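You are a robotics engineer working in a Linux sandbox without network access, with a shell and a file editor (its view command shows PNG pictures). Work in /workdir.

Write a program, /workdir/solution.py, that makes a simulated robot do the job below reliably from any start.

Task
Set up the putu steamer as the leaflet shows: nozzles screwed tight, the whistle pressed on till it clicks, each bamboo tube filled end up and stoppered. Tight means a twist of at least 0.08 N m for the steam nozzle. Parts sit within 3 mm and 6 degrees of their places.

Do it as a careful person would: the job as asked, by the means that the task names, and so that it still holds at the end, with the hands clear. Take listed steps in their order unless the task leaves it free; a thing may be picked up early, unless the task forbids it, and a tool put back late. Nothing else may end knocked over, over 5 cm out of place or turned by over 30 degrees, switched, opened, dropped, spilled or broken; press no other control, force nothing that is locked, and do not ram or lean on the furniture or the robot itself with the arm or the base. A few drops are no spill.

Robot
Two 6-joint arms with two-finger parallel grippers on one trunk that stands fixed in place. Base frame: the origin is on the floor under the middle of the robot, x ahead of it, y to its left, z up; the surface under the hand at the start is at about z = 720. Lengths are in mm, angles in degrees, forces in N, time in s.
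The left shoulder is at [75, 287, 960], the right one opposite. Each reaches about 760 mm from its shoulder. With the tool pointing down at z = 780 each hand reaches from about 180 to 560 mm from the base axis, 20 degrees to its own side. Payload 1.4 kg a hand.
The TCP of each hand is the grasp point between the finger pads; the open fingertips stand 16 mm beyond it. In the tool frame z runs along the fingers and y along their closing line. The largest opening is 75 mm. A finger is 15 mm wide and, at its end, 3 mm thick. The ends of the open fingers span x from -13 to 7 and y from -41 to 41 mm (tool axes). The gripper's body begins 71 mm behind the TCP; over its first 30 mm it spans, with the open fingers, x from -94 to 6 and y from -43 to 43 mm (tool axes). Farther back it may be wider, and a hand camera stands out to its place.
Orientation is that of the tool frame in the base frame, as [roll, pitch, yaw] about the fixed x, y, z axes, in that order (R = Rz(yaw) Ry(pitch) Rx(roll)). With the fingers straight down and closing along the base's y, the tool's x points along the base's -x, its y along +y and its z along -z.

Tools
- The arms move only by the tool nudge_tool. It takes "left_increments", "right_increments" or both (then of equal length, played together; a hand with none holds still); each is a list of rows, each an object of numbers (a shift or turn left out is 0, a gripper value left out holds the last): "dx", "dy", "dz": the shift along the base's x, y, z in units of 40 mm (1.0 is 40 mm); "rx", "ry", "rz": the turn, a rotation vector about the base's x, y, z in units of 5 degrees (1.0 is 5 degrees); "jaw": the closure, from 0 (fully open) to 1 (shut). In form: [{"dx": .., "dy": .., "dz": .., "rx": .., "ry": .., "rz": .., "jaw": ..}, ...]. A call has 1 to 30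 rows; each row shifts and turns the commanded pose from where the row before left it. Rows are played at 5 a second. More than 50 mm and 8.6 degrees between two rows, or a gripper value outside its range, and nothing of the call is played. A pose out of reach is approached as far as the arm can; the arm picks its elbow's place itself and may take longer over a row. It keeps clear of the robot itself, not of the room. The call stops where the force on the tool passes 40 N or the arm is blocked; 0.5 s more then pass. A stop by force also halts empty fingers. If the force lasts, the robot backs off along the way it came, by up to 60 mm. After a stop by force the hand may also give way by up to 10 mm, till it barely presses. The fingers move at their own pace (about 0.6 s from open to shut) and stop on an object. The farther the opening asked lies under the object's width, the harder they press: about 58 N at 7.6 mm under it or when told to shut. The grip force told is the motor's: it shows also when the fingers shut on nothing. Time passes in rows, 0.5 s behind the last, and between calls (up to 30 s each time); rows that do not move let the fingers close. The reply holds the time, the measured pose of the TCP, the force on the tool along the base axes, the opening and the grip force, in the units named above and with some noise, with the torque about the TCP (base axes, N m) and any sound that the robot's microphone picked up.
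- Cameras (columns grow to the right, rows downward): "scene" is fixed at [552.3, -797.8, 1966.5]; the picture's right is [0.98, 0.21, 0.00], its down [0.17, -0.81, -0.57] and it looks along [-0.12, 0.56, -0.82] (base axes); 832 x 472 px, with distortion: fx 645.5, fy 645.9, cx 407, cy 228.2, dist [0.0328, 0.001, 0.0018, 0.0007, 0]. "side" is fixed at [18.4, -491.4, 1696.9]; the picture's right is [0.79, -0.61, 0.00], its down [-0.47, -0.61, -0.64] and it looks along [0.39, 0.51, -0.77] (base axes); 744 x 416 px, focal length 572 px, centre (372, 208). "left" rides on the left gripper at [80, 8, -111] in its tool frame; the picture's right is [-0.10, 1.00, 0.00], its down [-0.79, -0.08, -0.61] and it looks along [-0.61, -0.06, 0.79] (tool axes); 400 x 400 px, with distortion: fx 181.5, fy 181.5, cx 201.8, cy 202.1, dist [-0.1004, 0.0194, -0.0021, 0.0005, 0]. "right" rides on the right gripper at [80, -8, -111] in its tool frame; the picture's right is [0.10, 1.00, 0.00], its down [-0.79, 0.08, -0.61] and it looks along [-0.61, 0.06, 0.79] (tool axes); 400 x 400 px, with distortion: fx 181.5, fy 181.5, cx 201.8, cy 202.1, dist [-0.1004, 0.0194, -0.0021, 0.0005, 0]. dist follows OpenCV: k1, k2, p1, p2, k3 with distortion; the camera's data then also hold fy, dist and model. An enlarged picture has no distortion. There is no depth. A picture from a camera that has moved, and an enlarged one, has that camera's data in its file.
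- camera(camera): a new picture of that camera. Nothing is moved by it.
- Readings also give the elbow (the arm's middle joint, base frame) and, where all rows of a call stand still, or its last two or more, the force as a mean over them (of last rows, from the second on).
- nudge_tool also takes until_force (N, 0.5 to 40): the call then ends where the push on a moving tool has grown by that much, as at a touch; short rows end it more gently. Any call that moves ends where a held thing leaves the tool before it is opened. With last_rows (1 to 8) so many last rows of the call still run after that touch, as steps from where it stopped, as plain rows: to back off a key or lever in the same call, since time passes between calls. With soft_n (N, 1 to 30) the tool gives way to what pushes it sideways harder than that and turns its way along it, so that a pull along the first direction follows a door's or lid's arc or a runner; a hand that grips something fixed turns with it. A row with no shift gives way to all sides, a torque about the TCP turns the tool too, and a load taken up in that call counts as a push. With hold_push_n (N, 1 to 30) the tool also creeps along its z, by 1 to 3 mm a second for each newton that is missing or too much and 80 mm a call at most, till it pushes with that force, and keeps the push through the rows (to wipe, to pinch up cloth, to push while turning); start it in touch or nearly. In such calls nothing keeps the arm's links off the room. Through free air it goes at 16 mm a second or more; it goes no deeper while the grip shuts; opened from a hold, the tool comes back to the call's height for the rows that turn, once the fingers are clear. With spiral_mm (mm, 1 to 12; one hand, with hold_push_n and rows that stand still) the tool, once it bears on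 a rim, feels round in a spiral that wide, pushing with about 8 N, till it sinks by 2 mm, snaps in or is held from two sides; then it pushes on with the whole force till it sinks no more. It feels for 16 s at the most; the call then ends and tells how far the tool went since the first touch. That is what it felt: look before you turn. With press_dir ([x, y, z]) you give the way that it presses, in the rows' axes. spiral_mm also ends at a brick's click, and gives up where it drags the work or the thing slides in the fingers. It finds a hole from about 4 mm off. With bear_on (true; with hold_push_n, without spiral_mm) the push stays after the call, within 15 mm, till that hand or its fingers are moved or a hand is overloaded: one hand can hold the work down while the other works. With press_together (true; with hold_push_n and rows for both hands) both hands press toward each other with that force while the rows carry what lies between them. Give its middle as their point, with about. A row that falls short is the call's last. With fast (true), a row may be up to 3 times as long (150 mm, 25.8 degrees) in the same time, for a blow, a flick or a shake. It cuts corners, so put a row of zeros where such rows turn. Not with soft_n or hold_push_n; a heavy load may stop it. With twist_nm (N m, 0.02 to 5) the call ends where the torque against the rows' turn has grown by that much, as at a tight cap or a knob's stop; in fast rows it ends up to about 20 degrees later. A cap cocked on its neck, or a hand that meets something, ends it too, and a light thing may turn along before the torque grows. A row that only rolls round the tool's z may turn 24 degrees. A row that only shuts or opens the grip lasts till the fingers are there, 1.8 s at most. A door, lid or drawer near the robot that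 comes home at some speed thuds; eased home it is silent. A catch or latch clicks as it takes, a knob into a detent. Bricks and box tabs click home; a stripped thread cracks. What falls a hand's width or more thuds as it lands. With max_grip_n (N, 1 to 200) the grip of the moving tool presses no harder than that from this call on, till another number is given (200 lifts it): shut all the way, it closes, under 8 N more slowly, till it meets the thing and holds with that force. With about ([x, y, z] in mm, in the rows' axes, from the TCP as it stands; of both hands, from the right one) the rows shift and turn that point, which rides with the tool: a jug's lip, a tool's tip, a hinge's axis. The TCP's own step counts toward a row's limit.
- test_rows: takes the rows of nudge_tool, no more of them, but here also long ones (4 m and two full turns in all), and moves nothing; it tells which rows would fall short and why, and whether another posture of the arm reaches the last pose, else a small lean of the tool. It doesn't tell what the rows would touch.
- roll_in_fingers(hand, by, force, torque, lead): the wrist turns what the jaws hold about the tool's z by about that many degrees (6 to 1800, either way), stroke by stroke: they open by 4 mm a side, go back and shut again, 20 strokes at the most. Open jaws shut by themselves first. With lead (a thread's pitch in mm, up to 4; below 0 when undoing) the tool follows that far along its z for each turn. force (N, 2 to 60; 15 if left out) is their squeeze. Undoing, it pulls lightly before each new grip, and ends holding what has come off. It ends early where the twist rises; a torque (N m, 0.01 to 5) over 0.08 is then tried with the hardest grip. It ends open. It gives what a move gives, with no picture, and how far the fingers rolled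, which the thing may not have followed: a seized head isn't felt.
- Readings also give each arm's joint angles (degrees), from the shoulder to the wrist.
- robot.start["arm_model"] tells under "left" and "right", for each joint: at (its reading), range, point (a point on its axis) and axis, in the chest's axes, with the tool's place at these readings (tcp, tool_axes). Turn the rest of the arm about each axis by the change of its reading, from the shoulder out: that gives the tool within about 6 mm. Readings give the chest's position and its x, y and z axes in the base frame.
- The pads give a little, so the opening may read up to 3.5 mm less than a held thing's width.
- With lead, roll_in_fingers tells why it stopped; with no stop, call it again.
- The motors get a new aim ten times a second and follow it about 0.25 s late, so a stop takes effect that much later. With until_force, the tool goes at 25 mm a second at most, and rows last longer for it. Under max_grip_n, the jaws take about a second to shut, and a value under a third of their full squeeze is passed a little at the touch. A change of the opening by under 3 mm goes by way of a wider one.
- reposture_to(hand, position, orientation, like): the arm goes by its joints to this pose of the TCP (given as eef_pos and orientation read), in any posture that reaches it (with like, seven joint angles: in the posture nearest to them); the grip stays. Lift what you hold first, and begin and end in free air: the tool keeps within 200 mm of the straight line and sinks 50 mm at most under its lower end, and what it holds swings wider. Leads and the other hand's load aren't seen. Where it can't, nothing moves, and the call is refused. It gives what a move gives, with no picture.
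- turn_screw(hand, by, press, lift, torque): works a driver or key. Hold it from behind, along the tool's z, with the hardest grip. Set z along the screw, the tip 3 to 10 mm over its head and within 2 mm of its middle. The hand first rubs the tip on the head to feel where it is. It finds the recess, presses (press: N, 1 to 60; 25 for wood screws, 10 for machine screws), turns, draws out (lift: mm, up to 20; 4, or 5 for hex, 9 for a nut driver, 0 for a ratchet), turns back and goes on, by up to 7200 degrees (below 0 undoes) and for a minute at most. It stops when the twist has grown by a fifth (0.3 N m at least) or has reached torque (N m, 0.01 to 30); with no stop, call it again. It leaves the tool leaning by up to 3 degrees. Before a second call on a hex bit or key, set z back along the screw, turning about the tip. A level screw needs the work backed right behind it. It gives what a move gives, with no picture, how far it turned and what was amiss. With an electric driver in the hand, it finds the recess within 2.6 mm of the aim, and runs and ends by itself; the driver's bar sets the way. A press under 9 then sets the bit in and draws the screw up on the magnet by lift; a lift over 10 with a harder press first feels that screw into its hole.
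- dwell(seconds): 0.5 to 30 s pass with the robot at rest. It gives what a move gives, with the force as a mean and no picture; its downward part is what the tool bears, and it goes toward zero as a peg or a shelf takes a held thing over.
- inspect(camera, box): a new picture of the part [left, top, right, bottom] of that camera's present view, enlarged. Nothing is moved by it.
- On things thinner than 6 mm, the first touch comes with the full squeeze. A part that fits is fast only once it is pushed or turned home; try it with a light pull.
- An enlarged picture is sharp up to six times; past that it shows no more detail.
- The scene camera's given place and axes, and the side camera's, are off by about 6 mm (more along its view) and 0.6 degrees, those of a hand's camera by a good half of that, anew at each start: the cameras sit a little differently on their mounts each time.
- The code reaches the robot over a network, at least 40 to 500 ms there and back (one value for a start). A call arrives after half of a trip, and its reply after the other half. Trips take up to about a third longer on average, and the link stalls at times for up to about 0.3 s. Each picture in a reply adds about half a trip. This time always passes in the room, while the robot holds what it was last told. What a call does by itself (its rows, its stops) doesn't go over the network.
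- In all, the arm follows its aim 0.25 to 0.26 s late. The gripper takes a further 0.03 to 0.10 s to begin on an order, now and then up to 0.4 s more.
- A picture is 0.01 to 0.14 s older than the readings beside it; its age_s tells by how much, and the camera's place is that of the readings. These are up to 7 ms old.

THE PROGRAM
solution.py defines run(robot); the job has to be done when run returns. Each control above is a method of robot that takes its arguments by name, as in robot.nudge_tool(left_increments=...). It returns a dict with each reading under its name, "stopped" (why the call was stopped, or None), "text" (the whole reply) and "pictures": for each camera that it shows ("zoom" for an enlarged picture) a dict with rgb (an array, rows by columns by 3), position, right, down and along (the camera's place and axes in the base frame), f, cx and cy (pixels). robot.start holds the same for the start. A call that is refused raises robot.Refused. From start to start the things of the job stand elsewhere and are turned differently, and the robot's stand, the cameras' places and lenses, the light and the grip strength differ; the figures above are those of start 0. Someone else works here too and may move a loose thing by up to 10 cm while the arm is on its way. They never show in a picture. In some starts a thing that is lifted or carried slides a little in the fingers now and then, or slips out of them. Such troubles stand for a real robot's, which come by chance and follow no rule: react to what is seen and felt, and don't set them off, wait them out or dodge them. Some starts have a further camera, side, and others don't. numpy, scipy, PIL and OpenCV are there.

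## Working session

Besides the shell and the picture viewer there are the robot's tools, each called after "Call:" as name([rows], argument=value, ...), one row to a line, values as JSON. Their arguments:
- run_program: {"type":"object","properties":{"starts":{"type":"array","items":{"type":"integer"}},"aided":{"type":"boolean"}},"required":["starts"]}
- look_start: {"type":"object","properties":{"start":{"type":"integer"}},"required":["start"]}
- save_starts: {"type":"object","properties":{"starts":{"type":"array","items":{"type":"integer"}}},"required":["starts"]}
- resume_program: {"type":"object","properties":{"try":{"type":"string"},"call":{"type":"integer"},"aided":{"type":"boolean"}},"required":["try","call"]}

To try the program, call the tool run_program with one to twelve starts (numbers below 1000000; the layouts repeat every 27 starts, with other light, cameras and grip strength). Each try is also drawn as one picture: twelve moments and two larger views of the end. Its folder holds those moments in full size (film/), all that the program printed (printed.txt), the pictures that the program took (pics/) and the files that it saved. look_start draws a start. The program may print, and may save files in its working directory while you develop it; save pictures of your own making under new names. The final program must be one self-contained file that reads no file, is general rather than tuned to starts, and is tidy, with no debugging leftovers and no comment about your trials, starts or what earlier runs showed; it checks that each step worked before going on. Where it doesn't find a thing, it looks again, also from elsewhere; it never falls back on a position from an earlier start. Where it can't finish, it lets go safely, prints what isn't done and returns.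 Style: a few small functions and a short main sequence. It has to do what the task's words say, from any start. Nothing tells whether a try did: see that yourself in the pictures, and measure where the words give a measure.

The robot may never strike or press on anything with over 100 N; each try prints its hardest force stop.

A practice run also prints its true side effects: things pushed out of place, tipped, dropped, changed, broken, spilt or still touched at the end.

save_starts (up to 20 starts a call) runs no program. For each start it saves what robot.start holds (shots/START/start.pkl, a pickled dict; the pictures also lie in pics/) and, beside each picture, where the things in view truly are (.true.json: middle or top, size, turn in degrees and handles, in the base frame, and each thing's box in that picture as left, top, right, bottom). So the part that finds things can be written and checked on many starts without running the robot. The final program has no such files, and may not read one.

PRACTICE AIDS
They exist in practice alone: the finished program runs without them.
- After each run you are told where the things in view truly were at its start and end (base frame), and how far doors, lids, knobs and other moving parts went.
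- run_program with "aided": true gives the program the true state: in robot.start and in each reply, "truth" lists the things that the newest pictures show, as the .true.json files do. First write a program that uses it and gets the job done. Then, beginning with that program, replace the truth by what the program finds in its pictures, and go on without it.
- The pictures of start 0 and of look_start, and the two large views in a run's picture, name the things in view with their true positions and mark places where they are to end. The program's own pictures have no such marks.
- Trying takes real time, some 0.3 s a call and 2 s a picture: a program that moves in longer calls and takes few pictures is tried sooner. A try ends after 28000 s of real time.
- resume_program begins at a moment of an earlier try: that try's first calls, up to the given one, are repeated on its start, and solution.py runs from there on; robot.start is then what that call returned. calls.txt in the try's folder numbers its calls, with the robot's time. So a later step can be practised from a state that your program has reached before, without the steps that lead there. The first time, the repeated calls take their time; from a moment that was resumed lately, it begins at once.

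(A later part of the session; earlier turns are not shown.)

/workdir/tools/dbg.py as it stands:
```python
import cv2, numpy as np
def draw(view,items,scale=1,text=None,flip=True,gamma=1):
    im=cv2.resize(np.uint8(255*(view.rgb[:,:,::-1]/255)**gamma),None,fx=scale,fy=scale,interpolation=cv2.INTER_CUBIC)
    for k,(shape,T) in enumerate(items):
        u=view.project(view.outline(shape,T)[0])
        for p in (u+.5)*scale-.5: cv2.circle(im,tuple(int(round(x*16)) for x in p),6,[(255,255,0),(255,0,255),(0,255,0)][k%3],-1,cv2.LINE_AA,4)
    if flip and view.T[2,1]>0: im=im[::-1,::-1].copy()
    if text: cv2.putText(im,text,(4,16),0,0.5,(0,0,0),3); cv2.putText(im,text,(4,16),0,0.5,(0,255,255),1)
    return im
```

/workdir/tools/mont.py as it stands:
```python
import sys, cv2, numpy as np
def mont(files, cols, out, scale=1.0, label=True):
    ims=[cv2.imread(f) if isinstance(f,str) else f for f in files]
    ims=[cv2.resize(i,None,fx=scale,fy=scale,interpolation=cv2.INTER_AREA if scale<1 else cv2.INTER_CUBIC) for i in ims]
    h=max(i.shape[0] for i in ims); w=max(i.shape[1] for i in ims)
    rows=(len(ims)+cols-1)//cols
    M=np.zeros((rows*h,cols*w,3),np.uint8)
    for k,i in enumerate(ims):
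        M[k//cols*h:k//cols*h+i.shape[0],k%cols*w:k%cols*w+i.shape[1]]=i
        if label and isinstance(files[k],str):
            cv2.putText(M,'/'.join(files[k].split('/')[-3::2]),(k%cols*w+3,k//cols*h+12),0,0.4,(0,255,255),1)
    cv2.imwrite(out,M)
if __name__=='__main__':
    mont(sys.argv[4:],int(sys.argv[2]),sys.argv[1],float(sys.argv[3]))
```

```bash
cd /workdir; cat src/g_steps.py src/h_main.py; cat tools/tail.py tools/build.sh tools/rep.sh tools/ed.py
```

```text
# ---------------------------------------------------------------- steps

PITCH = 1.3


def steer(arm, goal, tolerance):
    """Moves until a fresh measurement of the goal agrees with where the tool is."""
    for _ in range(7):
        T, point = goal(), arm.hold[:3, 3] if arm.load else PAD
        miss = offset(arm.T, T, point)
        miss[3:] *= norm(miss[3:]) > 1.5 * tolerance
        if norm(miss * (1, 1, 0.5, 1, 1, 1)) < tolerance:
            return
        arm.settle(nudged(arm.T, miss, point))
        tolerance *= 1.1


def grasp(bench, leg):
    arm, part, handling = leg.arm, leg.part, HANDLING[leg.part.kind]

    def goal():
        bench.sight(arm, part)
        return backed(levelled(part.T, part.shape.middle) @ leg.grip, distance)

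    part.T = leg.source
    bench.park(bench.other(arm))
    arm.jaws(handling.width + 18)
    bench.travel(arm, backed(part.T @ leg.grip, handling.hover + 15))
    bench.sight(arm, part, STALE)
    for neighbour in bench.loose():
        if 0 < norm(neighbour.middle - part.middle) < 120:
            bench.recheck(arm, neighbour)
    for distance, tolerance in ((handling.hover, 3), (6, 2), (0, 0.8)):
        if comfort(arm, (part.T @ leg.grip)[None], part.kind, bench.obstacles(arm, part)) < -0.3:
            raise Setback(f"there is no room to take the {part.kind} this way")
        steer(arm, goal, tolerance)
    arm.jaws(0, handling.force)
    if abs(arm.width - handling.width + 1) > 4:
        raise Setback(f"the fingers did not close on the {part.kind}")
    arm.load, arm.hold, arm.heard = part, inv(arm.T) @ part.T, ""


def lift(bench, arm):
    arm.glide(raised(arm.T, 25), 6)
    bench.sight(arm, arm.load, LOOSE)


def put_on(bench, arm, host, seat):
    """Slides the held part onto its host, where its pose is to be seat."""
    part, handling = arm.load, HANDLING[arm.load.kind]

    def goal(height=0):
        view = bench.sight(arm, part, LOOSE)
        if part.kind != "lid":
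            bench.sight(arm, host, views=[view])
        return raised(levelled(host.T @ seat), height) @ inv(arm.hold)

    unhiding = pose((-120, 0, 55) if part.kind == "lid" else (0, 0, 45))
    bench.travel(arm, unhiding @ host.T @ seat @ inv(arm.hold))
    bench.sight(arm, host, STALE)
    arm.glide(goal(35), 5, until_force=15)
    for farther in (0, 1, -1, 2):
        aside = pose(farther * np.cross(arm.T[:3, 1], (0, 0, 1)))
        steer(arm, lambda: aside @ goal(handling.entry + 3.5), 0.6)
        arm.touch_down(handling.entry + 3.5 - handling.slips_to)
        height = -offset(arm.T, goal(), arm.hold[:3, 3])[2]
        if height < (handling.slips_to + handling.entry) / 2:
            return
        log('MISSED',part.kind,offset(arm.T, goal(), arm.hold[:3, 3]))
        arm.glide(raised(arm.T, handling.entry + 3.5 - height), 3)
    raise Setback(f"the {part.kind} does not slide on")


def set_down(bench, arm, target):
    bench.travel(arm, raised(target, 45) @ inv(arm.hold))
    arm.settle(raised(target, 12) @ inv(arm.hold))
    arm.touch_down(14)
    let_go(arm)


def let_go(arm):
    part, arm.load = arm.load, None
    arm.jaws(HANDLING[part.kind].width + 18)
    arm.glide(backed(arm.T, HANDLING[part.kind].hover), 6)


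def swing(arm, axis, angle, drop=0.0, **options):
    """Takes the tool round an upright axis, counter-clockwise as seen from above."""
    step, point = np.array([0, 0, -drop, 0, 0, angle]), apply(inv(arm.T), axis)
    shares = np.linspace(0, 1, int(abs(angle) / 6) + 2)[1:]
    return arm.follow(arm.joints_for(np.array([nudged(arm.T, step * share, point) for share in shares])), **options)


def free_arc(bench, arm, nozzle, grip):
    """The first and last heading between which the hand can go round a nozzle from where it is."""
    headings = bearing(arm.T[:3, 1]) - 90 + np.arange(-150, 151, 5)
    poses = np.array([pose(nozzle.T[:3, 3], turn("z", heading)) for heading in headings]) @ grip
    free = comfort(arm, poses, "nozzle", bench.obstacles(arm, nozzle)) > 0.3
    free &= abs(arm.joints_for(poses)[:, 5]) < 65
    arcs = label(free | (abs(headings - headings[30]) < 11))[0]
    return headings[free & (arcs == arcs[30])][[-1, 0]]


def screw_tight(bench, arm, grip):
    """Turns the held nozzle down its stud, stroke by stroke, until it resists from the start of one."""
    nozzle, arm.load = arm.load, None
    first, last = free_arc(bench, arm, nozzle, grip)

    def heading():
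        return (bearing(arm.T[:3, 1]) - 90 - last + 90) % 360 - 90 + last

    def goal():
        bench.sight(arm, nozzle)
        return pose(levelled(nozzle.T, nozzle.shape.middle)[:3, 3], turn("z", first)) @ grip

    resisted = False
    for _ in range(int(2000 / (first - last)) + 3):
        start = heading()
        stopped = swing(arm, nozzle.middle, last - start, (start - last) / 360 * PITCH, twist_nm=0.16)
        log('STROKE',round(start),round(heading()),bool(stopped),nozzle.T[2,3].round(1))
        if stopped and start - heading() < 25 and resisted:
            arm.load, arm.hold = nozzle, inv(arm.T) @ nozzle.T
            return
        resisted = stopped
        arm.jaws(42)
        swing(arm, nozzle.middle, first - heading())
        steer(arm, goal, 1.5)
        arm.jaws(0, HANDLING["nozzle"].force)
    raise Setback("the nozzle does not come tight")


def press_home(arm):
    """Presses the held whistle down, harder each time, until it is heard to snap on."""
    for force in (10, 20, 30):
        if "snap" in arm.heard or "click" in arm.heard:
            return
        arm.press(force)


# ---------------------------------------------------------------- the job

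def stopovers(bench, part):
    """Poses on the bare table in front of the boiler in which a part can be put down."""
    spots = apply(bench.steamer[0].T, block((-170, -130, -220), (0, -70, 70), [0]))
    free = [spot for spot in spots if all(norm(t.middle - spot) > 65 for t in bench.loose() if t is not part)]
    return [pose(spot) @ T for T in resting(part.kind, (0, TOPPLED[part.kind][0]), range(0, 360, 45))
            for spot in free[:3]]


def plan(bench, kind, target):
    """The best carry of a loose part to the target, or else to a stopover from which there is one."""
    parts, sweep = bench.loose(kind), 11 if kind == "nozzle" else 1
    parts = [part for part in parts if norm(offset(part.T, target)[:2]) < 25] or parts
    if not parts:
        raise Setback(f"no {kind} is to be seen")
    best = max((best_leg(bench.arms, part, target, bench.things, sweep) for part in parts),
               key=lambda leg: leg.merit * (1 + leg.source[1, 3] / 2000))
    merit = best.merit
    for part in parts if kind != "lid" else []:
        others = [t for t in bench.things if t is not part]
        for stopover in stopovers(bench, part):
            if merit < 0.3 and (first := best_leg(bench.arms, part, stopover, others)).merit > max(merit, 0):
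                both = 0.7 * min(first.merit, best_leg(bench.arms, Thing(kind, stopover), target, others, sweep).merit)
                merit, best = (both, first) if both > merit else (merit, best)
    if merit <= 0:
        raise Setback(f"the {kind} cannot be reached")
    return best


def is_on(part, target, above):
    """Whether a part stands upright at a pose, or at most so far above it."""
    miss = offset(target, part.T)
    return norm(miss[:2]) < 3 and miss[2] < above and tilt(inv(target) @ part.T) < (2 if part.kind == "lid" else 5)


def mount(bench, host, leg):
    """Takes a part, puts it on its host, fastens it, lets go and looks at the result."""
    arm, part, seat = leg.arm, leg.part, inv(host.T) @ leg.target
    grasp(bench, leg)
    if part.kind not in ("nozzle", "whistle") or not is_on(part, host.T @ seat, 7):
        lift(bench, arm)
        put_on(bench, arm, host, seat)
    if part.kind == "nozzle":
        screw_tight(bench, arm, leg.grip)
    elif part.kind == "whistle":
        press_home(arm)
    let_go(arm)
    if part.kind == "lid":
        bench.travel(arm, vantage(arm, host.middle, -arm.side * 25, 30, bench.obstacles(arm)))
    bench.calibration.loosen(3, 3, 0.1, 1)
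    bench.sight(arm, host, STALE)
    bench.sight(arm, part, LOOSE)
    log('AFTER',part.kind,offset(host.T @ seat,part.T),(arm.T@arm.mount)[:3,2])
    if not is_on(part, host.T @ seat, 2.5):
        raise Setback(f"the {part.kind} does not sit in its place")


def recover(bench, leg):
    """Frees the hand after a setback: a held part is left on its place or put back where it was."""
    arm, part = leg.arm, leg.part
    if arm.load and arm.width < 6:
        arm.load = None
        part.T = min(leg.source, leg.target, key=lambda T: norm(offset(part.T, T)[:2]))
    if not arm.load:
        part.tried += ((leg.source @ leg.grip)[:3, 1],)
    if arm.load and not is_on(part, leg.target, 7):
        set_down(bench, arm, leg.source)
    else:
        arm.load = part
        let_go(arm)


def install(bench, kind, host, place):
    """Gets a part of this kind to a place on its host, trying again after setbacks."""
    for _ in range(8):
        review(bench)
        target = host.T @ pose(place)
        leg = plan(bench, kind, target)
        try:
            if norm(offset(leg.target, target)[:3]) > 1:
                grasp(bench, leg)
                lift(bench, leg.arm)
                set_down(bench, leg.arm, leg.target)
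            else:
                mount(bench, host, leg)
                bench.attach(leg.part)
                return leg.part
        except Setback as setback:
            print(f"Trying again: {setback}.")
            recover(bench, leg)
    raise Setback(f"the {kind} could not be put on")


def run(robot):
    bench = Bench(robot)
    try:
        get_bearings(bench)
        lid = install(bench, "lid", bench.landmark, LID_SEAT)
        for stud in STUDS:
            install(bench, "nozzle", lid, stud)
        install(bench, "whistle", lid, PIPE)
        tubes = [install(bench, "tube", lid, stud) for stud in STUDS]
        for tube in tubes:
            install(bench, "stopper", tube, STOPPER_SEAT)
        print("The steamer is set up.")
    except Setback as setback:
        print(f"Not finished: {setback}.")
    for arm in bench.arms:
        bench.park(arm)

# ---- dev hooks
import pickle, time, traceback, os, sys
sys.path.insert(0,'/workdir/tools')
from dbg import draw
np.set_printoptions(precision=1,suppress=True,linewidth=190)
_F=None; _N=[0]; _FITS=[]; _TRUTH=[]; _MV=[]
def log(*a): print(_N[0],*a,file=_F,flush=True)
class Spy:
    def __init__(s,r): s.r=r; s.start=r.start; s.Refused=r.Refused
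    def __getattr__(s,name):
        def call(**k):
            r=getattr(s.r,name)(**k); _N[0]+=1
            if 'truth' in r and name in('inspect','camera'): _TRUTH[:]=r['truth']
            if name=='nudge_tool':
                h='left' if 'left_increments' in k else 'right'; rows=k[h+'_increments']
                _MV.append((_N[0],h,k,{a:b for a,b in r.items() if a not in('pictures','truth')}))
                d=np.array([[x.get(a,0) for a in('dx','dy','dz','rx','ry','rz')] for x in rows]).sum(0)*np.repeat((40,5),3)
                extra={a[-24:]:(b[11:70] if a=='stopped' else b) for a,b in r.items() if b is not None and not a.startswith(('left_','right_','chest','stopped in')) and 'joints allow' not in a and a not in('text','clock','pictures','truth')}
                log(f"  mv {h[0]} n{len(rows)} {d} {' '.join(f'{a[:5]}={b}' for a,b in k.items() if 'incr' not in a and a!='press_dir')} -> {np.array(r[h+'_eef_pos'])} F{np.array(r.get(h+'_mean force',r[h+'_contact_force']))} M{list(map(float,r[h+'_wrist_torque']))} w{r[h+'_width']} g{r[h+'_gripper_force']} t{r['clock']:.0f}",extra or '')
            return r
        return call
_locate=locate
def locate(shape,views,expected,S):
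    T,q,c=_locate(shape,views,expected,S)
    if sys._getframe(1).f_code.co_name not in('scan','<listcomp>'):
        kind=([k for k,v in SHAPES.items() if v is shape]+['fingers'])[0]; v=views[0]
        tr=[t for t in _TRUTH if t['name'].endswith(kind) and norm(np.array(t['centre'])-apply(T,shape.middle))<30]
        log(f" see {kind} q{q:.2f} at{T[:3,3]} tilt{tilt(T):.1f} d{offset(expected,T,shape.middle)} sd{np.sqrt(np.diag(c))[:3]}",*[(t['centre'],t['yaw'],t['tilt']) for t in tr])
        os.makedirs('fit',exist_ok=True); cv2.imwrite(f'fit/{_N[0]:04d}_{kind}.jpg',draw(v,[(shape,T)],1,f'{_N[0]} {kind} {q:.2f}',gamma=.8))
        _FITS.append((_N[0],kind,dict(rgb=v.rgb,f=v.f,cx=v.centre[0]+.5,cy=v.centre[1]+.5),v.T,[(([k for k,x in SHAPES.items() if x is s]+[round(2*abs(s.corners[0,1]))])[0],B) for s,B in v.blockers],expected,S,T,q,tr))
    return T,q,c
_learn=Calibration.learn
def _l(s,arm,*a):
    c=_learn(s,arm,*a); log(f'   learn {c:.1f}',s.state[:4],s.state[4:].reshape(2,-1)[arm.side<0 and 1 or 0])
Calibration.learn=_l
_plan=plan
def plan(bench,kind,target):
    leg=_plan(bench,kind,target); log(f'PLAN {kind} {leg.arm.name} lean {180-tilt(leg.grip):.0f} merit {leg.merit:.2f}',leg.source[:3,3],leg.target[:3,3]); return leg
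_print=print
def print(*a,**k):
    _print(*a,**k)
    if not k: log('PRINT',*a)
TR=[]
_s=sightings
def sightings(bench,arm,*a):
    seen=_s(bench,arm,*a)
    def err(t): return min([norm(t.middle-o.middle) for o in TR if o.kind==t.kind],default=-1)
    log('SEEN',arm.name[0],*[f"{t.kind[:2]}{q:.2f}({err(t):.0f})" if err(t)<(60 if t.kind=='boiler' else 20) else f"[{t.kind[:2]}{q:.2f}]" for q,t in seen if q>.45]); return seen
def true_things(tr):
    out={}
    for t in tr:
        k=t['name'].split()[-1]; T=pose([*t['centre'][:2],t['foot_top_z'][0]+(10.5 if k=='lid' else 0)],turn('z',t['yaw']+90))
        if k=='leaflet': T=T@pose((-96,0,0))
        if k in SHAPES: out[(k,tuple(t['centre']))]=Thing(k,T)
    return list(out.values())
_run=globals().get('run')
def run(robot):
    global _F
    _F=open('log.txt','w'); TR[:]=true_things(robot.start.get('truth',[]))
    try: globals().get('experiment',_run)(Spy(robot))
    except Exception: log(traceback.format_exc())
    finally: pickle.dump(({a:b for a,b in robot.start.items() if a!='pictures'},_MV),open('moves.pkl','wb')); pickle.dump(_FITS,open('fits.pkl','wb')); log('END cpu',time.process_time())
#!/bin/bash
cd /workdir; cat src/*.py tools/tail.py $1 > solution.py && OMP_NUM_THREADS=1 python3 tools/smoke.py
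#!/bin/bash
# compact report of the runs matching $1
for d in /workdir/runs/$1*; do L=$d/log.txt; echo "== $(basename $d) missed:$(grep -c MISSED $L) $(grep END $L)"; grep -E "MISSED|Error|Setback:|heard': '[^s]" $L | sed "s/ mv.*'heard/ heard/" | cut -c1-110 | head -${2:-6}; done
def sub(f,a,b):
    f='/workdir/'+f; s=open(f).read(); assert s.count(a)==1,(f,a,s.count(a)); open(f,'w').write(s.replace(a,b))
def redef(f,start,end,new):
    f='/workdir/'+f; s=open(f).read(); i=s.index(start); j=s.index(end,i+1) if end else len(s); open(f,'w').write(s[:i]+new+s[j:])
```

```bash
cd /workdir; ls runs | tail -20; ls runs/019_start32; L=runs/019_start32/log.txt; n=$(grep -n "PLAN lid" $L | head -1 | cut -d: -f1); sed -n "$n,+75p" $L | cut -c1-220
```

```text
014_start8
015_start8
016_start28
016_start30
016_start33
016_start34
016_start36
016_start39
017_start30
017_start33
017_start34
017_start36
018_start34
018_start39
019_start29
019_start30
019_start31
019_start32
019_start33
019_start36
calls.txt
film
film.png
fit
fits.pkl
log.txt
moves.pkl
pics
printed.txt
solution.py
174 PLAN lid left lean 52 merit 0.75 [607.8 360.2 734.3] [615.2  -1.  798.6]
175   mv r n10 [-58.8 -29.1  -0.2  -5.2  24.2 -23.9]  -> [ 321.  -329.1 1001.4] F[-1.5 -0.1 -1. ] M[-0.01, -0.01, 0.0] w3.9 g0.0 t234 
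176   mv l n3 [0 0 0 0 0 0] max_g=200 -> [378.  297.3 997.7] F[1.1 0.5 0.8] M[0.0, -0.01, -0.01] w28.9 g0.0 t236 
177   mv l n16 [ 213.9   64.3 -194.9   46.7  -31.7  -47.1]  -> [591.4 361.1 804.5] F[ 0.2 -0.1  1.2] M[-0.01, 0.03, -0.01] w28.9 g0.0 t240 
178  see lid q0.90 at[603.8 361.9 736.3] tilt0.3 d[-4.3  1.7  2.1  0.3  0.2  0.1] sd[0.2 0.2 0.4] ([608.0, 357.0, 750.0], -88.0, 0)
179  see lid q0.91 at[603.8 361.9 736.3] tilt0.3 d[ 0.  -0.1 -0.   0.3  0.2 -0. ] sd[0.2 0.3 0.4] ([608.0, 357.0, 750.0], -88.0, 0)
180   mv l n9 [ 7.1  2.2 -8.7 -0.  -0.   0. ] until=15 -> [598.1 363.8 794.3] F[-0.7 -0.1  1.6] M[-0.02, 0.05, 0.05] w28.9 g0.0 t243 
181  see lid q0.91 at[603.9 362.1 736.8] tilt0.3 d[0.  0.2 0.5 0.3 0.1 0. ] sd[0.2 0.2 0.4] ([608.0, 357.0, 750.0], -88.0, 0)
182  see lid q0.90 at[603.8 362.1 736.9] tilt0.3 d[-0.  -0.   0.   0.3  0.2 -0. ] sd[0.2 0.2 0.4] ([608.0, 357.0, 750.0], -88.0, 0)
183   mv l n14 [ 34.3   1.1 -26.2   0.    0.   -0. ] until=15 -> [633.2 364.8 770. ] F[-0.3 -0.   1.3] M[-0.03, -0.01, -0.01] w28.9 g0.0 t248 
184  see lid q0.90 at[603.8 358.9 736. ] tilt0.4 d[-0.1 -3.2 -0.8  0.4  0.  -0.1] sd[0.3 0.1 0.4] ([608.0, 357.0, 750.0], -88.0, 0)
185   mv l n8 [-0.6 -3.  -2.3  0.   0.  -0. ] until=15 -> [632.6 361.6 767.6] F[0.1 0.4 1. ] M[-0.04, 0.02, -0.03] w28.9 g0.1 t251 
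186  see lid q0.88 at[604.  358.7 736.3] tilt0.3 d[ 0.2 -0.1  0.3  0.3 -0.   0. ] sd[0.2 0.3 0.4] ([608.0, 357.0, 750.0], -88.0, 0)
187  see lid q0.88 at[604.  358.8 736.3] tilt0.3 d[ 0.   0.  -0.   0.3 -0.   0. ] sd[0.3 0.3 0.4] ([608.0, 357.0, 750.0], -88.0, 0)
188   mv l n8 [ 4.3  0.2 -4.  -0.4 -1.6  0.5] until=15 -> [636.1 362.5 762.4] F[-1.4 -0.2  1.1] M[0.01, 0.01, 0.03] w28.9 g0.1 t255 
189  see lid q0.87 at[603.6 359.8 736.5] tilt0.2 d[-0.4  1.   0.2  0.2 -0.   0.1] sd[0.3 0.3 0.4] ([608.0, 357.0, 750.0], -88.0, 0)
190   mv l n9 [ 0.7  0.2  1.4 -0.  -0.   0. ] until=15 -> [637.4 363.2 763.3] F[-2.2  0.1  1.3] M[0.03, 0.01, 0.02] w28.9 g0.1 t258 
191  see lid q0.87 at[603.7 360.2 736.6] tilt0.2 d[ 0.1  0.4  0.1  0.2 -0.   0.1] sd[0.3 0.3 0.4] ([608.0, 357.0, 750.0], -88.0, 0)
192   mv l n3 [0 0 0 0 0 0] max_g=58 -> [637.3 362.7 762.9] F[-0.3 -0.   0.2] M[0.21, 0.0, -0.03] w11.3 g60.7 t260 
193   mv l n3 [0 0 0 0 0 0] max_g=58 -> [637.3 362.7 762.8] F[-0.2 -0.   0.3] M[0.21, 0.04, 0.01] w11.3 g60.0 t261 
194   mv l n7 [-0.3 -0.  24.9 -0.   0.   0. ]  -> [630.7 361.5 777.2] F[ 1.4  0.8 -4.5] M[0.0, -0.08, -0.02] w11.3 g60.6 t264 
195  see lid q0.86 at[596.9 357.3 751.9] tilt1.8 d[ 0.2 -1.1  0.   0.1 -0.1  0.9] sd[0.3 0.3 0.5] ([601.0, 356.0, 763.0], -86.0, 2)
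196   mv l n19 [-105.6 -358.5   99.8    1.    -0.4   -8.2]  -> [525.1   6.1 877.2] F[ 1.6 -2.2 -3.6] M[0.0, -0.09, -0.01] w11.3 g60.4 t269 
197  see boiler q0.92 at[621.   -7.4 720. ] tilt0.1 d[ 6.1 -6.1  4.3 -0.1 -0.1  0.5] sd[3.8 4.6 2.9] ([614.0, -3.0, 760.0], -95.0, 0)
198  see lid q0.86 at[495.5   2.8 853.4] tilt0.7 d[-0.2  0.  -0.6 -0.  -0.1  0.2] sd[0.3 0.3 0.5] ([494.0, 3.0, 864.0], -96.0, 1)
199   mv l n28 [126.  -10.2 -13.5  -0.8  -0.4   0.9] until=15 -> [650.9  -3.8 867.3] F[-4.5  2.6 -2.8] M[-0.02, -0.11, 0.05] w11.3 g60.3 t276 
200  see lid q0.82 at[620.9  -7.9 841.4] tilt0.8 d[-0.4 -0.2 -0.3 -0.   0.1 -0.1] sd[0.3 0.3 0.5] ([619.0, -10.0, 853.0], -94.0, 1)
201   mv l n11 [  0.5  -0.  -27.1   0.6   0.5  -0.6] until=15 -> [650.7  -4.  840. ] F[-3.8  2.5 -2.3] M[0.0, -0.11, -0.02] w11.3 g60.0 t280 
202  see lid q0.85 at[620.7  -7.  814.1] tilt0.3 d[ 0.1  0.2 -0.5  0.2 -0.1  0. ] sd[0.3 0.3 0.5] ([619.0, -9.0, 826.0], -95.0, 0)
203   mv l n27 [  0.2  -0.1 -19.5  -0.    0.    0. ] until=5 -> [653.   -4.6 838.8] F[-0.8  0.4  0.3] M[0.0, 0.01, -0.01] w11.3 g59.3 t283 {'stopped': 'row 8 (left hand): the force on the tool changed by as much'}
204   mv l n26 [  0.2  -0.1 -18.6   0.    0.    0. ] until=6 -> [653.   -5.1 838.4] F[-3.8  1.5 -0.3] M[-0.02, -0.17, 0.0] w11.3 g59.9 t285 {'stopped': 'row 7 (left hand): the force on the tool changed by as much'}
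205  see lid q0.85 at[622.1  -7.9 813. ] tilt0.7 d[-0.8  0.3  0.4  0.5  0.9 -0.1] sd[0.3 0.3 0.5] ([622.0, -10.0, 826.0], -95.0, 0)
206  see lid q0.84 at[622.2  -7.8 813. ] tilt0.7 d[ 0.   0.   0.1 -0.   0.  -0. ] sd[0.3 0.3 0.5] ([622.0, -10.0, 826.0], -95.0, 0)
206 MISSED lid [ -1.2   0.6 -10.1  -0.6  -0.3   0.1]
207   mv l n3 [-0.   0.   1.3 -0.   0.  -0. ]  -> [653.2  -4.8 838.7] F[ 0.9 -0.8  0.1] M[-0.01, -0.15, -0.02] w11.3 g60.3 t287 
208  see lid q0.85 at[622.5  -7.4 813.4] tilt0.7 d[-0.4  0.1 -0.1  0.1  0.1 -0. ] sd[0.3 0.3 0.5] ([622.0, -10.0, 826.0], -95.0, 0)
209   mv l n9 [-1.6 -0.4  1.1  0.   0.   0. ] until=15 -> [650.1  -4.5 838.7] F[-2.6  1.7 -0.1] M[-0.03, -0.02, -0.05] w11.3 g60.1 t290 
210  see lid q0.83 at[619.7  -7.6 813. ] tilt0.4 d[-0.2 -0.2 -0.7 -0.5 -1.   0.2] sd[0.3 0.3 0.5] ([619.0, -8.0, 826.0], -95.0, 0)
211   mv l n9 [ 1.2 -0.3  1.5 -0.  -0.  -0. ] until=15 -> [649.6  -3.7 839. ] F[-1.6  0.7  0. ] M[-0.03, -0.06, 0.01] w11.3 g60.4 t293 
212  see lid q0.85 at[619.   -6.7 813.2] tilt0.2 d[-0.6  0.2 -0.4 -0.1 -0.2 -0.2] sd[0.3 0.3 0.5] ([618.0, -8.0, 826.0], -94.0, 0)
213   mv l n9 [ 1.9 -1.1  1.3 -0.  -0.  -0. ] until=15 -> [650.8  -4.2 839.2] F[-1.1  0.8 -0.4] M[0.05, -0.07, 0.02] w11.3 g60.1 t297 
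214  see lid q0.85 at[620.5  -7.4 813.2] tilt0.2 d[-0.2 -0.  -0.6 -0.2 -0.2 -0. ] sd[0.3 0.3 0.5] ([619.0, -9.0, 826.0], -95.0, 0)
215   mv l n9 [ 0.4 -0.4  1.3  0.   0.   0. ] until=15 -> [650.4  -4.2 839.5] F[-1.5  1.  -0.7] M[-0.11, -0.03, -0.04] w11.3 g59.7 t300 
216  see lid q0.85 at[620.1  -7.4 813.7] tilt0.4 d[-0.3 -0.1 -0.4  0.1  0.  -0.1] sd[0.3 0.3 0.5] ([619.0, -9.0, 826.0], -95.0, 1)
217   mv l n9 [ 0.8 -0.4  0.8 -0.  -0.  -0. ] until=15 -> [650.6  -4.5 839.5] F[-0.9  0.2 -0.7] M[-0.08, -0.05, 0.02] w11.3 g59.6 t303 
218  see lid q0.85 at[620.3  -7.7 813.7] tilt0.4 d[-0.3 -0.1 -0.2  0.   0.1 -0.1] sd[0.3 0.3 0.5] ([619.0, -9.0, 826.0], -95.0, 1)
219   mv l n27 [  0.2  -0.1 -19.5   0.    0.    0. ] until=5 -> [650.7  -5.5 839.3] F[ 1.4 -1.7 -0.3] M[-0.04, -0.14, -0.02] w11.3 g60.1 t305 {'stopped': 'row 4 (left hand): the force on the tool changed by as much'}
220   mv l n27 [  0.2  -0.1 -19.5  -0.   -0.   -0. ] until=6 -> [650.7  -5.7 839.2] F[-0.7  0.3  0.4] M[-0.03, -0.15, 0.06] w11.3 g59.4 t307 {'stopped': 'row 8 (left hand): the force on the tool changed by as much'}
221  see lid q0.84 at[620.4  -8.6 813.1] tilt0.1 d[-0.3  0.4 -0.5 -0.1 -0.1  0. ] sd[0.3 0.3 0.5] ([620.0, -9.0, 826.0], -95.0, 0)
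222  see lid q0.84 at[620.4  -8.6 813. ] tilt0.2 d[-0.   0.  -0.1  0.  -0.  -0. ] sd[0.3 0.3 0.5] ([620.0, -9.0, 826.0], -95.0, 0)
222 MISSED lid [  0.5   1.4 -10.1  -0.1   0.1  -0.1]
223   mv l n3 [-0.   0.   0.8 -0.  -0.   0. ]  -> [650.6  -5.7 838.9] F[-1.4  0.8  0.5] M[-0.02, -0.16, 0.02] w11.3 g59.9 t310 
224  see lid q0.84 at[620.5  -8.7 812.9] tilt0.2 d[-0.2  0.2 -0.4  0.1  0.1 -0. ] sd[0.3 0.3 0.5] ([620.0, -9.0, 826.0], -95.0, 0)
225   mv l n9 [ 0.5  2.2  1.5 -0.  -0.  -0. ] until=15 -> [648.7  -3.2 839. ] F[-0.3 -0.1  0.3] M[-0.01, -0.08, 0.01] w11.3 g60.3 t313 
226  see lid q0.85 at[618.4  -6.1 813.2] tilt0.5 d[-0.3  0.3 -0.5  0.2 -0.4 -0.3] sd[0.3 0.3 0.5] ([618.0, -8.0, 826.0], -95.0, 1)
227   mv l n9 [ 2.6 -0.5  1.3 -0.  -0.  -0. ] until=15 -> [649.6  -2.6 839.4] F[-1.   0.5 -0.4] M[-0.11, -0.08, -0.03] w11.3 g59.7 t316 
228  see lid q0.83 at[619.3  -5.6 813.8] tilt0.7 d[-0.1  0.1 -0.3  0.  -0.2 -0.1] sd[0.3 0.3 0.5] ([618.0, -8.0, 827.0], -95.0, 1)
229   mv l n9 [ 1.7 -1.   0.7 -0.  -0.  -0. ] until=15 -> [651.5  -3.7 839.2] F[-0.7  0.3  0.1] M[0.02, -0.04, -0.02] w11.3 g59.8 t319 
230  see lid q0.85 at[621.1  -6.7 813.4] tilt0.4 d[-0.2  0.1 -0.4 -0.4  0.1  0. ] sd[0.3 0.3 0.5] ([620.0, -9.0, 826.0], -95.0, 1)
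231   mv l n27 [  0.2  -0.1 -19.5   0.   -0.    0. ] until=5 -> [652.9  -4.7 838.4] F[-2.9  1.   1.4] M[-0.02, 0.13, -0.04] w11.3 g59.9 t321 {'stopped': 'row 6 (left hand): the force on the tool changed by as much'}
232   mv l n26 [  0.2  -0.1 -19.   -0.   -0.    0. ] until=6 -> [657.   -5.5 839.4] F[ 2.4 -1.9  0.4] M[-0.03, -0.11, -0.02] w11.3 g59.1 t324 {'stopped': 'row 9 (left hand): the force on the tool changed by as much'}
233  see lid q0.83 at[626.3  -8.5 813.5] tilt0.1 d[-1.   0.2  0.5  0.3  1.6  0.2] sd[0.3 0.3 0.5] ([625.0, -11.0, 826.0], -95.0, 0)
234  see lid q0.84 at[626.3  -8.4 813.6] tilt0.1 d[-0.   0.1  0.1  0.   0.  -0. ] sd[0.3 0.3 0.5] ([625.0, -11.0, 826.0], -95.0, 0)
234 MISSED lid [ -5.4   1.3 -10.5  -0.1  -0.   -0. ]
235   mv l n3 [-0.   0.   0.5 -0.  -0.   0. ]  -> [656.7  -5.6 839.3] F[ 3.1 -2.3  0.3] M[-0.05, -0.14, 0.01] w11.3 g59.5 t326 
236  see lid q0.82 at[626.1  -8.6 813.4] tilt0.2 d[-0.4  0.2 -0.4  0.1  0.   0.1] sd[0.3 0.3 0.5] ([625.0, -11.0, 826.0], -95.0, 0)
237   mv l n9 [-5.3  0.1  1.   0.   0.   0. ] until=15 -> [649.3  -3.7 838.8] F[-3.1  2.3 -0.7] M[-0.08, -0.14, 0.02] w11.3 g59.8 t329 
238  see lid q0.85 at[619.   -6.7 813.2] tilt0.4 d[-0.1  0.2 -0.5 -0.1 -0.9  0.1] sd[0.3 0.3 0.5] ([619.0, -7.0, 826.0], -94.0, 0)
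239   mv l n9 [ 1.8 -1.8  1.3  0.   0.   0. ] until=15 -> [649.1  -4.2 838.9] F[ 0.2 -0.4  0.2] M[0.0, -0.04, 0.0] w11.3 g59.7 t332 
240  see lid q0.85 at[618.6  -7.1 813.2] tilt0.3 d[-0.4  0.3 -0.4 -0.  -0.3 -0.3] sd[0.3 0.3 0.5] ([618.0, -7.0, 826.0], -94.0, 0)
241   mv l n9 [ 2.2 -1.4  1.3  0.   0.   0. ] until=15 -> [650.3  -5.4 839. ] F[-0.4  0.7 -0.2] M[0.02, -0.07, 0.03] w11.3 g59.7 t335 
242  see lid q0.85 at[620.2  -8.5 812.9] tilt0.3 d[-0.1 -0.1 -0.6 -0.2 -0.3 -0.1] sd[0.3 0.3 0.5] ([620.0, -8.0, 826.0], -95.0, 0)
243   mv l n9 [ 0.6  0.   1.6 -0.  -0.  -0. ] until=15 -> [650.4  -5.3 839.5] F[ 0.3 -0.2 -1.1] M[-0.09, -0.07, -0.01] w11.3 g59.8 t338 
244  see lid q0.86 at[620.3  -8.3 813.2] tilt0.3 d[-0.3  0.1 -0.6  0.1  0.  -0.1] sd[0.3 0.3 0.5] ([620.0, -9.0, 826.0], -95.0, 0)
245   mv l n27 [  0.2  -0.1 -19.5   0.   -0.    0. ] until=5 -> [650.8  -5.8 838.9] F[-1.2  1.5  0.1] M[-0.02, 0.02, 0.04] w11.3 g59.9 t340 {'stopped': 'row 3 (left hand): the force on the tool changed by as much'}
246   mv l n27 [  0.2  -0.1 -19.4   0.    0.    0. ] until=6 -> [653.6  -6.2 838.9] F[ 2.7 -2.4  0.1] M[0.06, 0.02, 0.03] w11.3 g60.0 t344 {'stopped': 'row 12 (left hand): the force on the tool changed by as muc'}
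```

```bash
cd /workdir; cat tools/lib.py tools/show.py tools/smoke.py; nproc; free -g
```

```text
import glob as _g
for _f in sorted(_g.glob('/workdir/src/*.py')): exec(compile(open(_f).read(),_f,'exec'))
import pickle,time,sys,json
from dbg import draw
from mont import mont
np.set_printoptions(precision=2,suppress=True,linewidth=190)
def true_things(L):
    out={}
    for l in L:
        for t in l[2].get('truth',[]):
            k=t['name'].split()[-1]; T=pose([*t['centre'][:2],t['foot_top_z'][0]+(10.5 if k=='lid' else 0)],turn('z',t['yaw']+90))
            if k=='leaflet': T=T@pose((-96,0,0))
            out[(k,tuple(t['centre']))]=Thing(k,T)
    return list(out.values())
def fits(run):
    out=[]
    for n,kind,p,C,B,E,S,T,q,tr in pickle.load(open(run+'/fits.pkl','rb')):
        out.append((n,kind,View(p,C,[(SHAPES[k] if isinstance(k,str) else fingers(k),b) for k,b in B]),E,S,T,q,tr))
    return out
import sys,glob,os
from mont import mont
if os.path.exists('v/a.png'): os.remove('v/a.png')
out=[]
for a in sys.argv[1:]:
    if not a.isdigit(): fs=sorted(glob.glob(glob.glob(f'runs/{a}')[0]+'/fit/*.jpg'))
    else: out.append(min(fs,key=lambda f:abs(int(os.path.basename(f)[:4])-int(a))))
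mont(out,4,'v/a.png',0.9,label=False)
import sys,os,pickle,numpy as np
sys.path.insert(0,'/workdir'); import solution as S
class Mock:
    class Refused(Exception): pass
    def __init__(s,n):
        s.start=pickle.load(open(f'/workdir/shots/{n}/start.pkl','rb')); s.start['truth']=pickle.load(open('/workdir/v/layouts.pkl','rb'))[n]
        s.r={k:v for k,v in s.start.items() if k not in('pictures','truth','arm_model')}; s.w=11
    def nudge_tool(s,**k):
        for h in('left','right'):
            rows=k.get(h+'_increments',[]); assert len(rows)<=30
            T=S.pose(s.r[h+'_eef_pos'],S.turn('xyz',s.r[h+'_orientation']))
            for x in rows[:1 if 'twist_nm' in k else len(rows)-12 if k.get('until_force')==5 else 0 if k.get('until_force')in(1,6,8,10) else 99]:
                d=np.array([x.get(a,0) for a in('dx','dy','dz','rx','ry','rz')])*np.repeat((40,5),3); assert S.norm(d[:3])<50 and S.norm(d[3:])<8.6,d
                T=S.nudged(T,d)
                if 'jaw' in x: s.r[h+'_width']=75*(1-x['jaw']) if x['jaw']<1 else s.w
            s.r[h+'_eef_pos']=T[:3,3].round(1); s.r[h+'_orientation']=S.Rotation.from_matrix(T[:3,:3]).as_euler('xyz',degrees=True).round(1); s.r[h+'_mean force']=[0,0,0]
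        return dict(s.r,stopped='x'*30 if 'twist_nm' in k else None)
    def inspect(s,camera,box):
        p=dict(s.start['pictures'][camera])
        if camera in('left','right'):
            rp=lambda r:S.pose(r[camera+'_eef_pos'],S.turn('xyz',r[camera+'_orientation'])); C=rp(s.r)@S.inv(rp(s.start))@S.camera_pose(p)
            p.update(position=C[:3,3],right=C[:3,0],down=C[:3,1],along=C[:3,2])
        return {'pictures':{'zoom':p}}
m=Mock(int(sys.argv[1]) if sys.argv[1:] else 1)
def fake(shape,views,T,Sp):
    for k,h in S.HANDLING.items():
        if S.SHAPES[k] is shape and (k!='lid' or T[2,3]<760): m.w=h.width
    return T,.8,np.eye(6)*.1
S._locate=fake
def sightings(bench,arm,kinds,*a):
    return [(.9,t) for t in S.true_things(m.start['truth']) if t.kind in kinds]
S.sightings=sightings
os.makedirs('/tmp/smoke',exist_ok=True); os.chdir('/tmp/smoke'); S.run(m)
t=open('log.txt').read(); print(t[t.index('Traceback'):][-700:] if 'Traceback' in t else [l for l in t.splitlines() if 'PRINT' in l or 'END' in l][-4:])
2
               total        used        free      shared  buff/cache   available
Mem:               3           0           3           0           0           3
Swap:              0           0           0
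```

```bash
cd /workdir; for r in 29 30 32 33 36; do echo == $r; grep -E "PLAN lid|see boiler|MISSED lid|AFTER lid|PRINT" runs/019_start$r/log.txt | awk '/PLAN lid/{f=1} f' | grep -v "MISSED" | head -12 | cut -c1-170; done; python3 tools/show.py '019*32' 197 198 202 178
```

```text
== 29
146 PLAN lid left lean 25 merit 0.82 [397.3 385.7 735.2] [523.1  -6.8 800.7]
164  see boiler q0.94 at[525.8 -12.1 720.1] tilt0.1 d[ 2.8 -5.   2.3 -0.1 -0.   0.4] sd[3.3 4.1 3.1] ([521.0, -8.0, 760.0], -89.0, 0)
239  see boiler q0.89 at[523.5  -6.  720.6] tilt0.1 d[-2.3  6.1  0.6 -0.1  0.   0.3] sd[0.5 0.4 0.5] ([521.0, -8.0, 760.0], -89.0, 0)
240 AFTER lid [-0.1 -1.6  0.2  0.1 -0.1 -0.1] [ 0.7 -0.7  0. ]
808 PRINT Trying again: the whistle does not slide on.
1043 PRINT Trying again: the tube does not sit in its place.
1239 PRINT The steamer is set up.
== 30
290 PLAN lid left lean 25 merit 0.74 [494.7 472.3 737.4] [564.  105.5 796.9]
309  see boiler q0.96 at[566.8 101.5 718.5] tilt0.2 d[ 3.1 -3.6  4.6  0.2 -0.1  0. ] sd[1.2 0.4 1.2] ([564.0, 101.0, 760.0], -94.0, 0)
336  see boiler q0.84 at[565.  103.6 721.7] tilt0.9 d[-2.3  1.9  3.2  0.5 -0.7  0.2] sd[0.7 0.5 0.6] ([564.0, 101.0, 760.0], -94.0, 0)
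337 AFTER lid [ 0.7  0.1 -0.6 -0.2  0.6 -0.8] [ 0.7 -0.7  0. ]
619 PRINT Not finished: the nozzle cannot be reached.
== 32
174 PLAN lid left lean 52 merit 0.75 [607.8 360.2 734.3] [615.2  -1.  798.6]
197  see boiler q0.92 at[621.   -7.4 720. ] tilt0.1 d[ 6.1 -6.1  4.3 -0.1 -0.1  0.5] sd[3.8 4.6 2.9] ([614.0, -3.0, 760.0], -95.0, 0)
249 PRINT Trying again: the lid does not slide on.
267 PLAN lid left lean 52 merit 0.76 [617.  361.5 734.8] [620.9  -7.2 803. ]
285  see boiler q0.92 at[621.1  -7.6 720.1] tilt0.0 d[ 0.1 -0.3  0.2  0.   0.   0.3] sd[3.7 4.5 3. ] ([614.0, -3.0, 760.0], -95.0, 0)
347 PRINT Trying again: the lid does not slide on.
365 PLAN lid left lean 52 merit 0.76 [624.5 362.8 734.2] [621.1  -7.6 803.1]
385  see boiler q0.92 at[621.3  -8.  720.3] tilt0.0 d[ 0.2 -0.4  0.2  0.   0.   0. ] sd[3.7 4.5 2.9] ([614.0, -3.0, 760.0], -95.0, 0)
439 PRINT Trying again: the lid does not slide on.
457 PLAN lid left lean 52 merit 0.76 [630.9 365.  734.2] [621.3  -8.1 803.3]
475  see boiler q0.92 at[621.   -7.1 719.9] tilt0.1 d[-0.3  0.9 -0.4  0.1  0.  -0. ] sd[3.7 4.5 3. ] ([614.0, -3.0, 760.0], -95.0, 0)
535 PRINT Trying again: the lid does not slide on.
== 33
169 PLAN lid left lean 30 merit 0.79 [444.2 462.9 737.5] [531.7  98.5 796.2]
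190  see boiler q0.94 at[533.   95.6 716.8] tilt0.2 d[ 1.3 -2.4  3.5 -0.2 -0.1 -0.1] sd[1.3 0.3 1.2] ([530.0, 97.0, 760.0], -88.0, 0)
205  see boiler q0.79 at[527.4  98.  722.1] tilt0.4 d[-5.3  2.1  5.3  0.3  0.2  0. ] sd[0.4 0.8 0.8] ([530.0, 97.0, 760.0], -88.0, 0)
206 AFTER lid [ 1.3 -1.6 -1.3 -0.2  0.3  0.2] [ 0.3 -1.   0. ]
924 PRINT Trying again: the stopper is not where it was.
1056 PRINT The steamer is set up.
== 36
150 PLAN lid left lean 42 merit 0.72 [510.6 550.6 735.6] [514.8 151.6 798.1]
178  see boiler q0.95 at[520.5 149.6 717.3] tilt0.1 d[ 5.9 -1.7  2.2  0.  -0.1 -0. ] sd[4.6 1.2 3.3] ([515.0, 148.0, 760.0], -90.0, 0)
234 PRINT Trying again: the lid does not slide on.
254 PLAN lid left lean 42 merit 0.72 [514.2 551.5 735.9] [520.4 149.5 800.3]
272  see boiler q0.94 at[520.2 147.4 717.4] tilt0.0 d[-0.3 -2.1  0.1 -0.  -0.  -0.1] sd[4.5 1.3 3.3] ([515.0, 148.0, 760.0], -90.0, 0)
341 PRINT Trying again: the lid does not slide on.
361 PLAN lid left lean 42 merit 0.72 [518.8 551.7 736.2] [520.1 147.5 800.4]
379  see boiler q0.93 at[520.5 147.2 717.5] tilt0.2 d[ 0.3 -0.1  0.1 -0.2 -0.1 -0.3] sd[4.4 1.3 3.3] ([515.0, 148.0, 760.0], -90.0, 0)
442 PRINT Trying again: the lid does not slide on.
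462 PLAN lid left lean 42 merit 0.72 [521.  551.6 735.9] [520.4 147.5 800.5]
480  see boiler q0.92 at[520.2 147.8 717.4] tilt0.2 d[-0.3  0.6 -0.1 -0.2 -0.   0. ] sd[4.4 1.3 3.3] ([515.0, 148.0, 760.0], -90.0, 0)
542 PRINT Trying again: the lid does not slide on.
```

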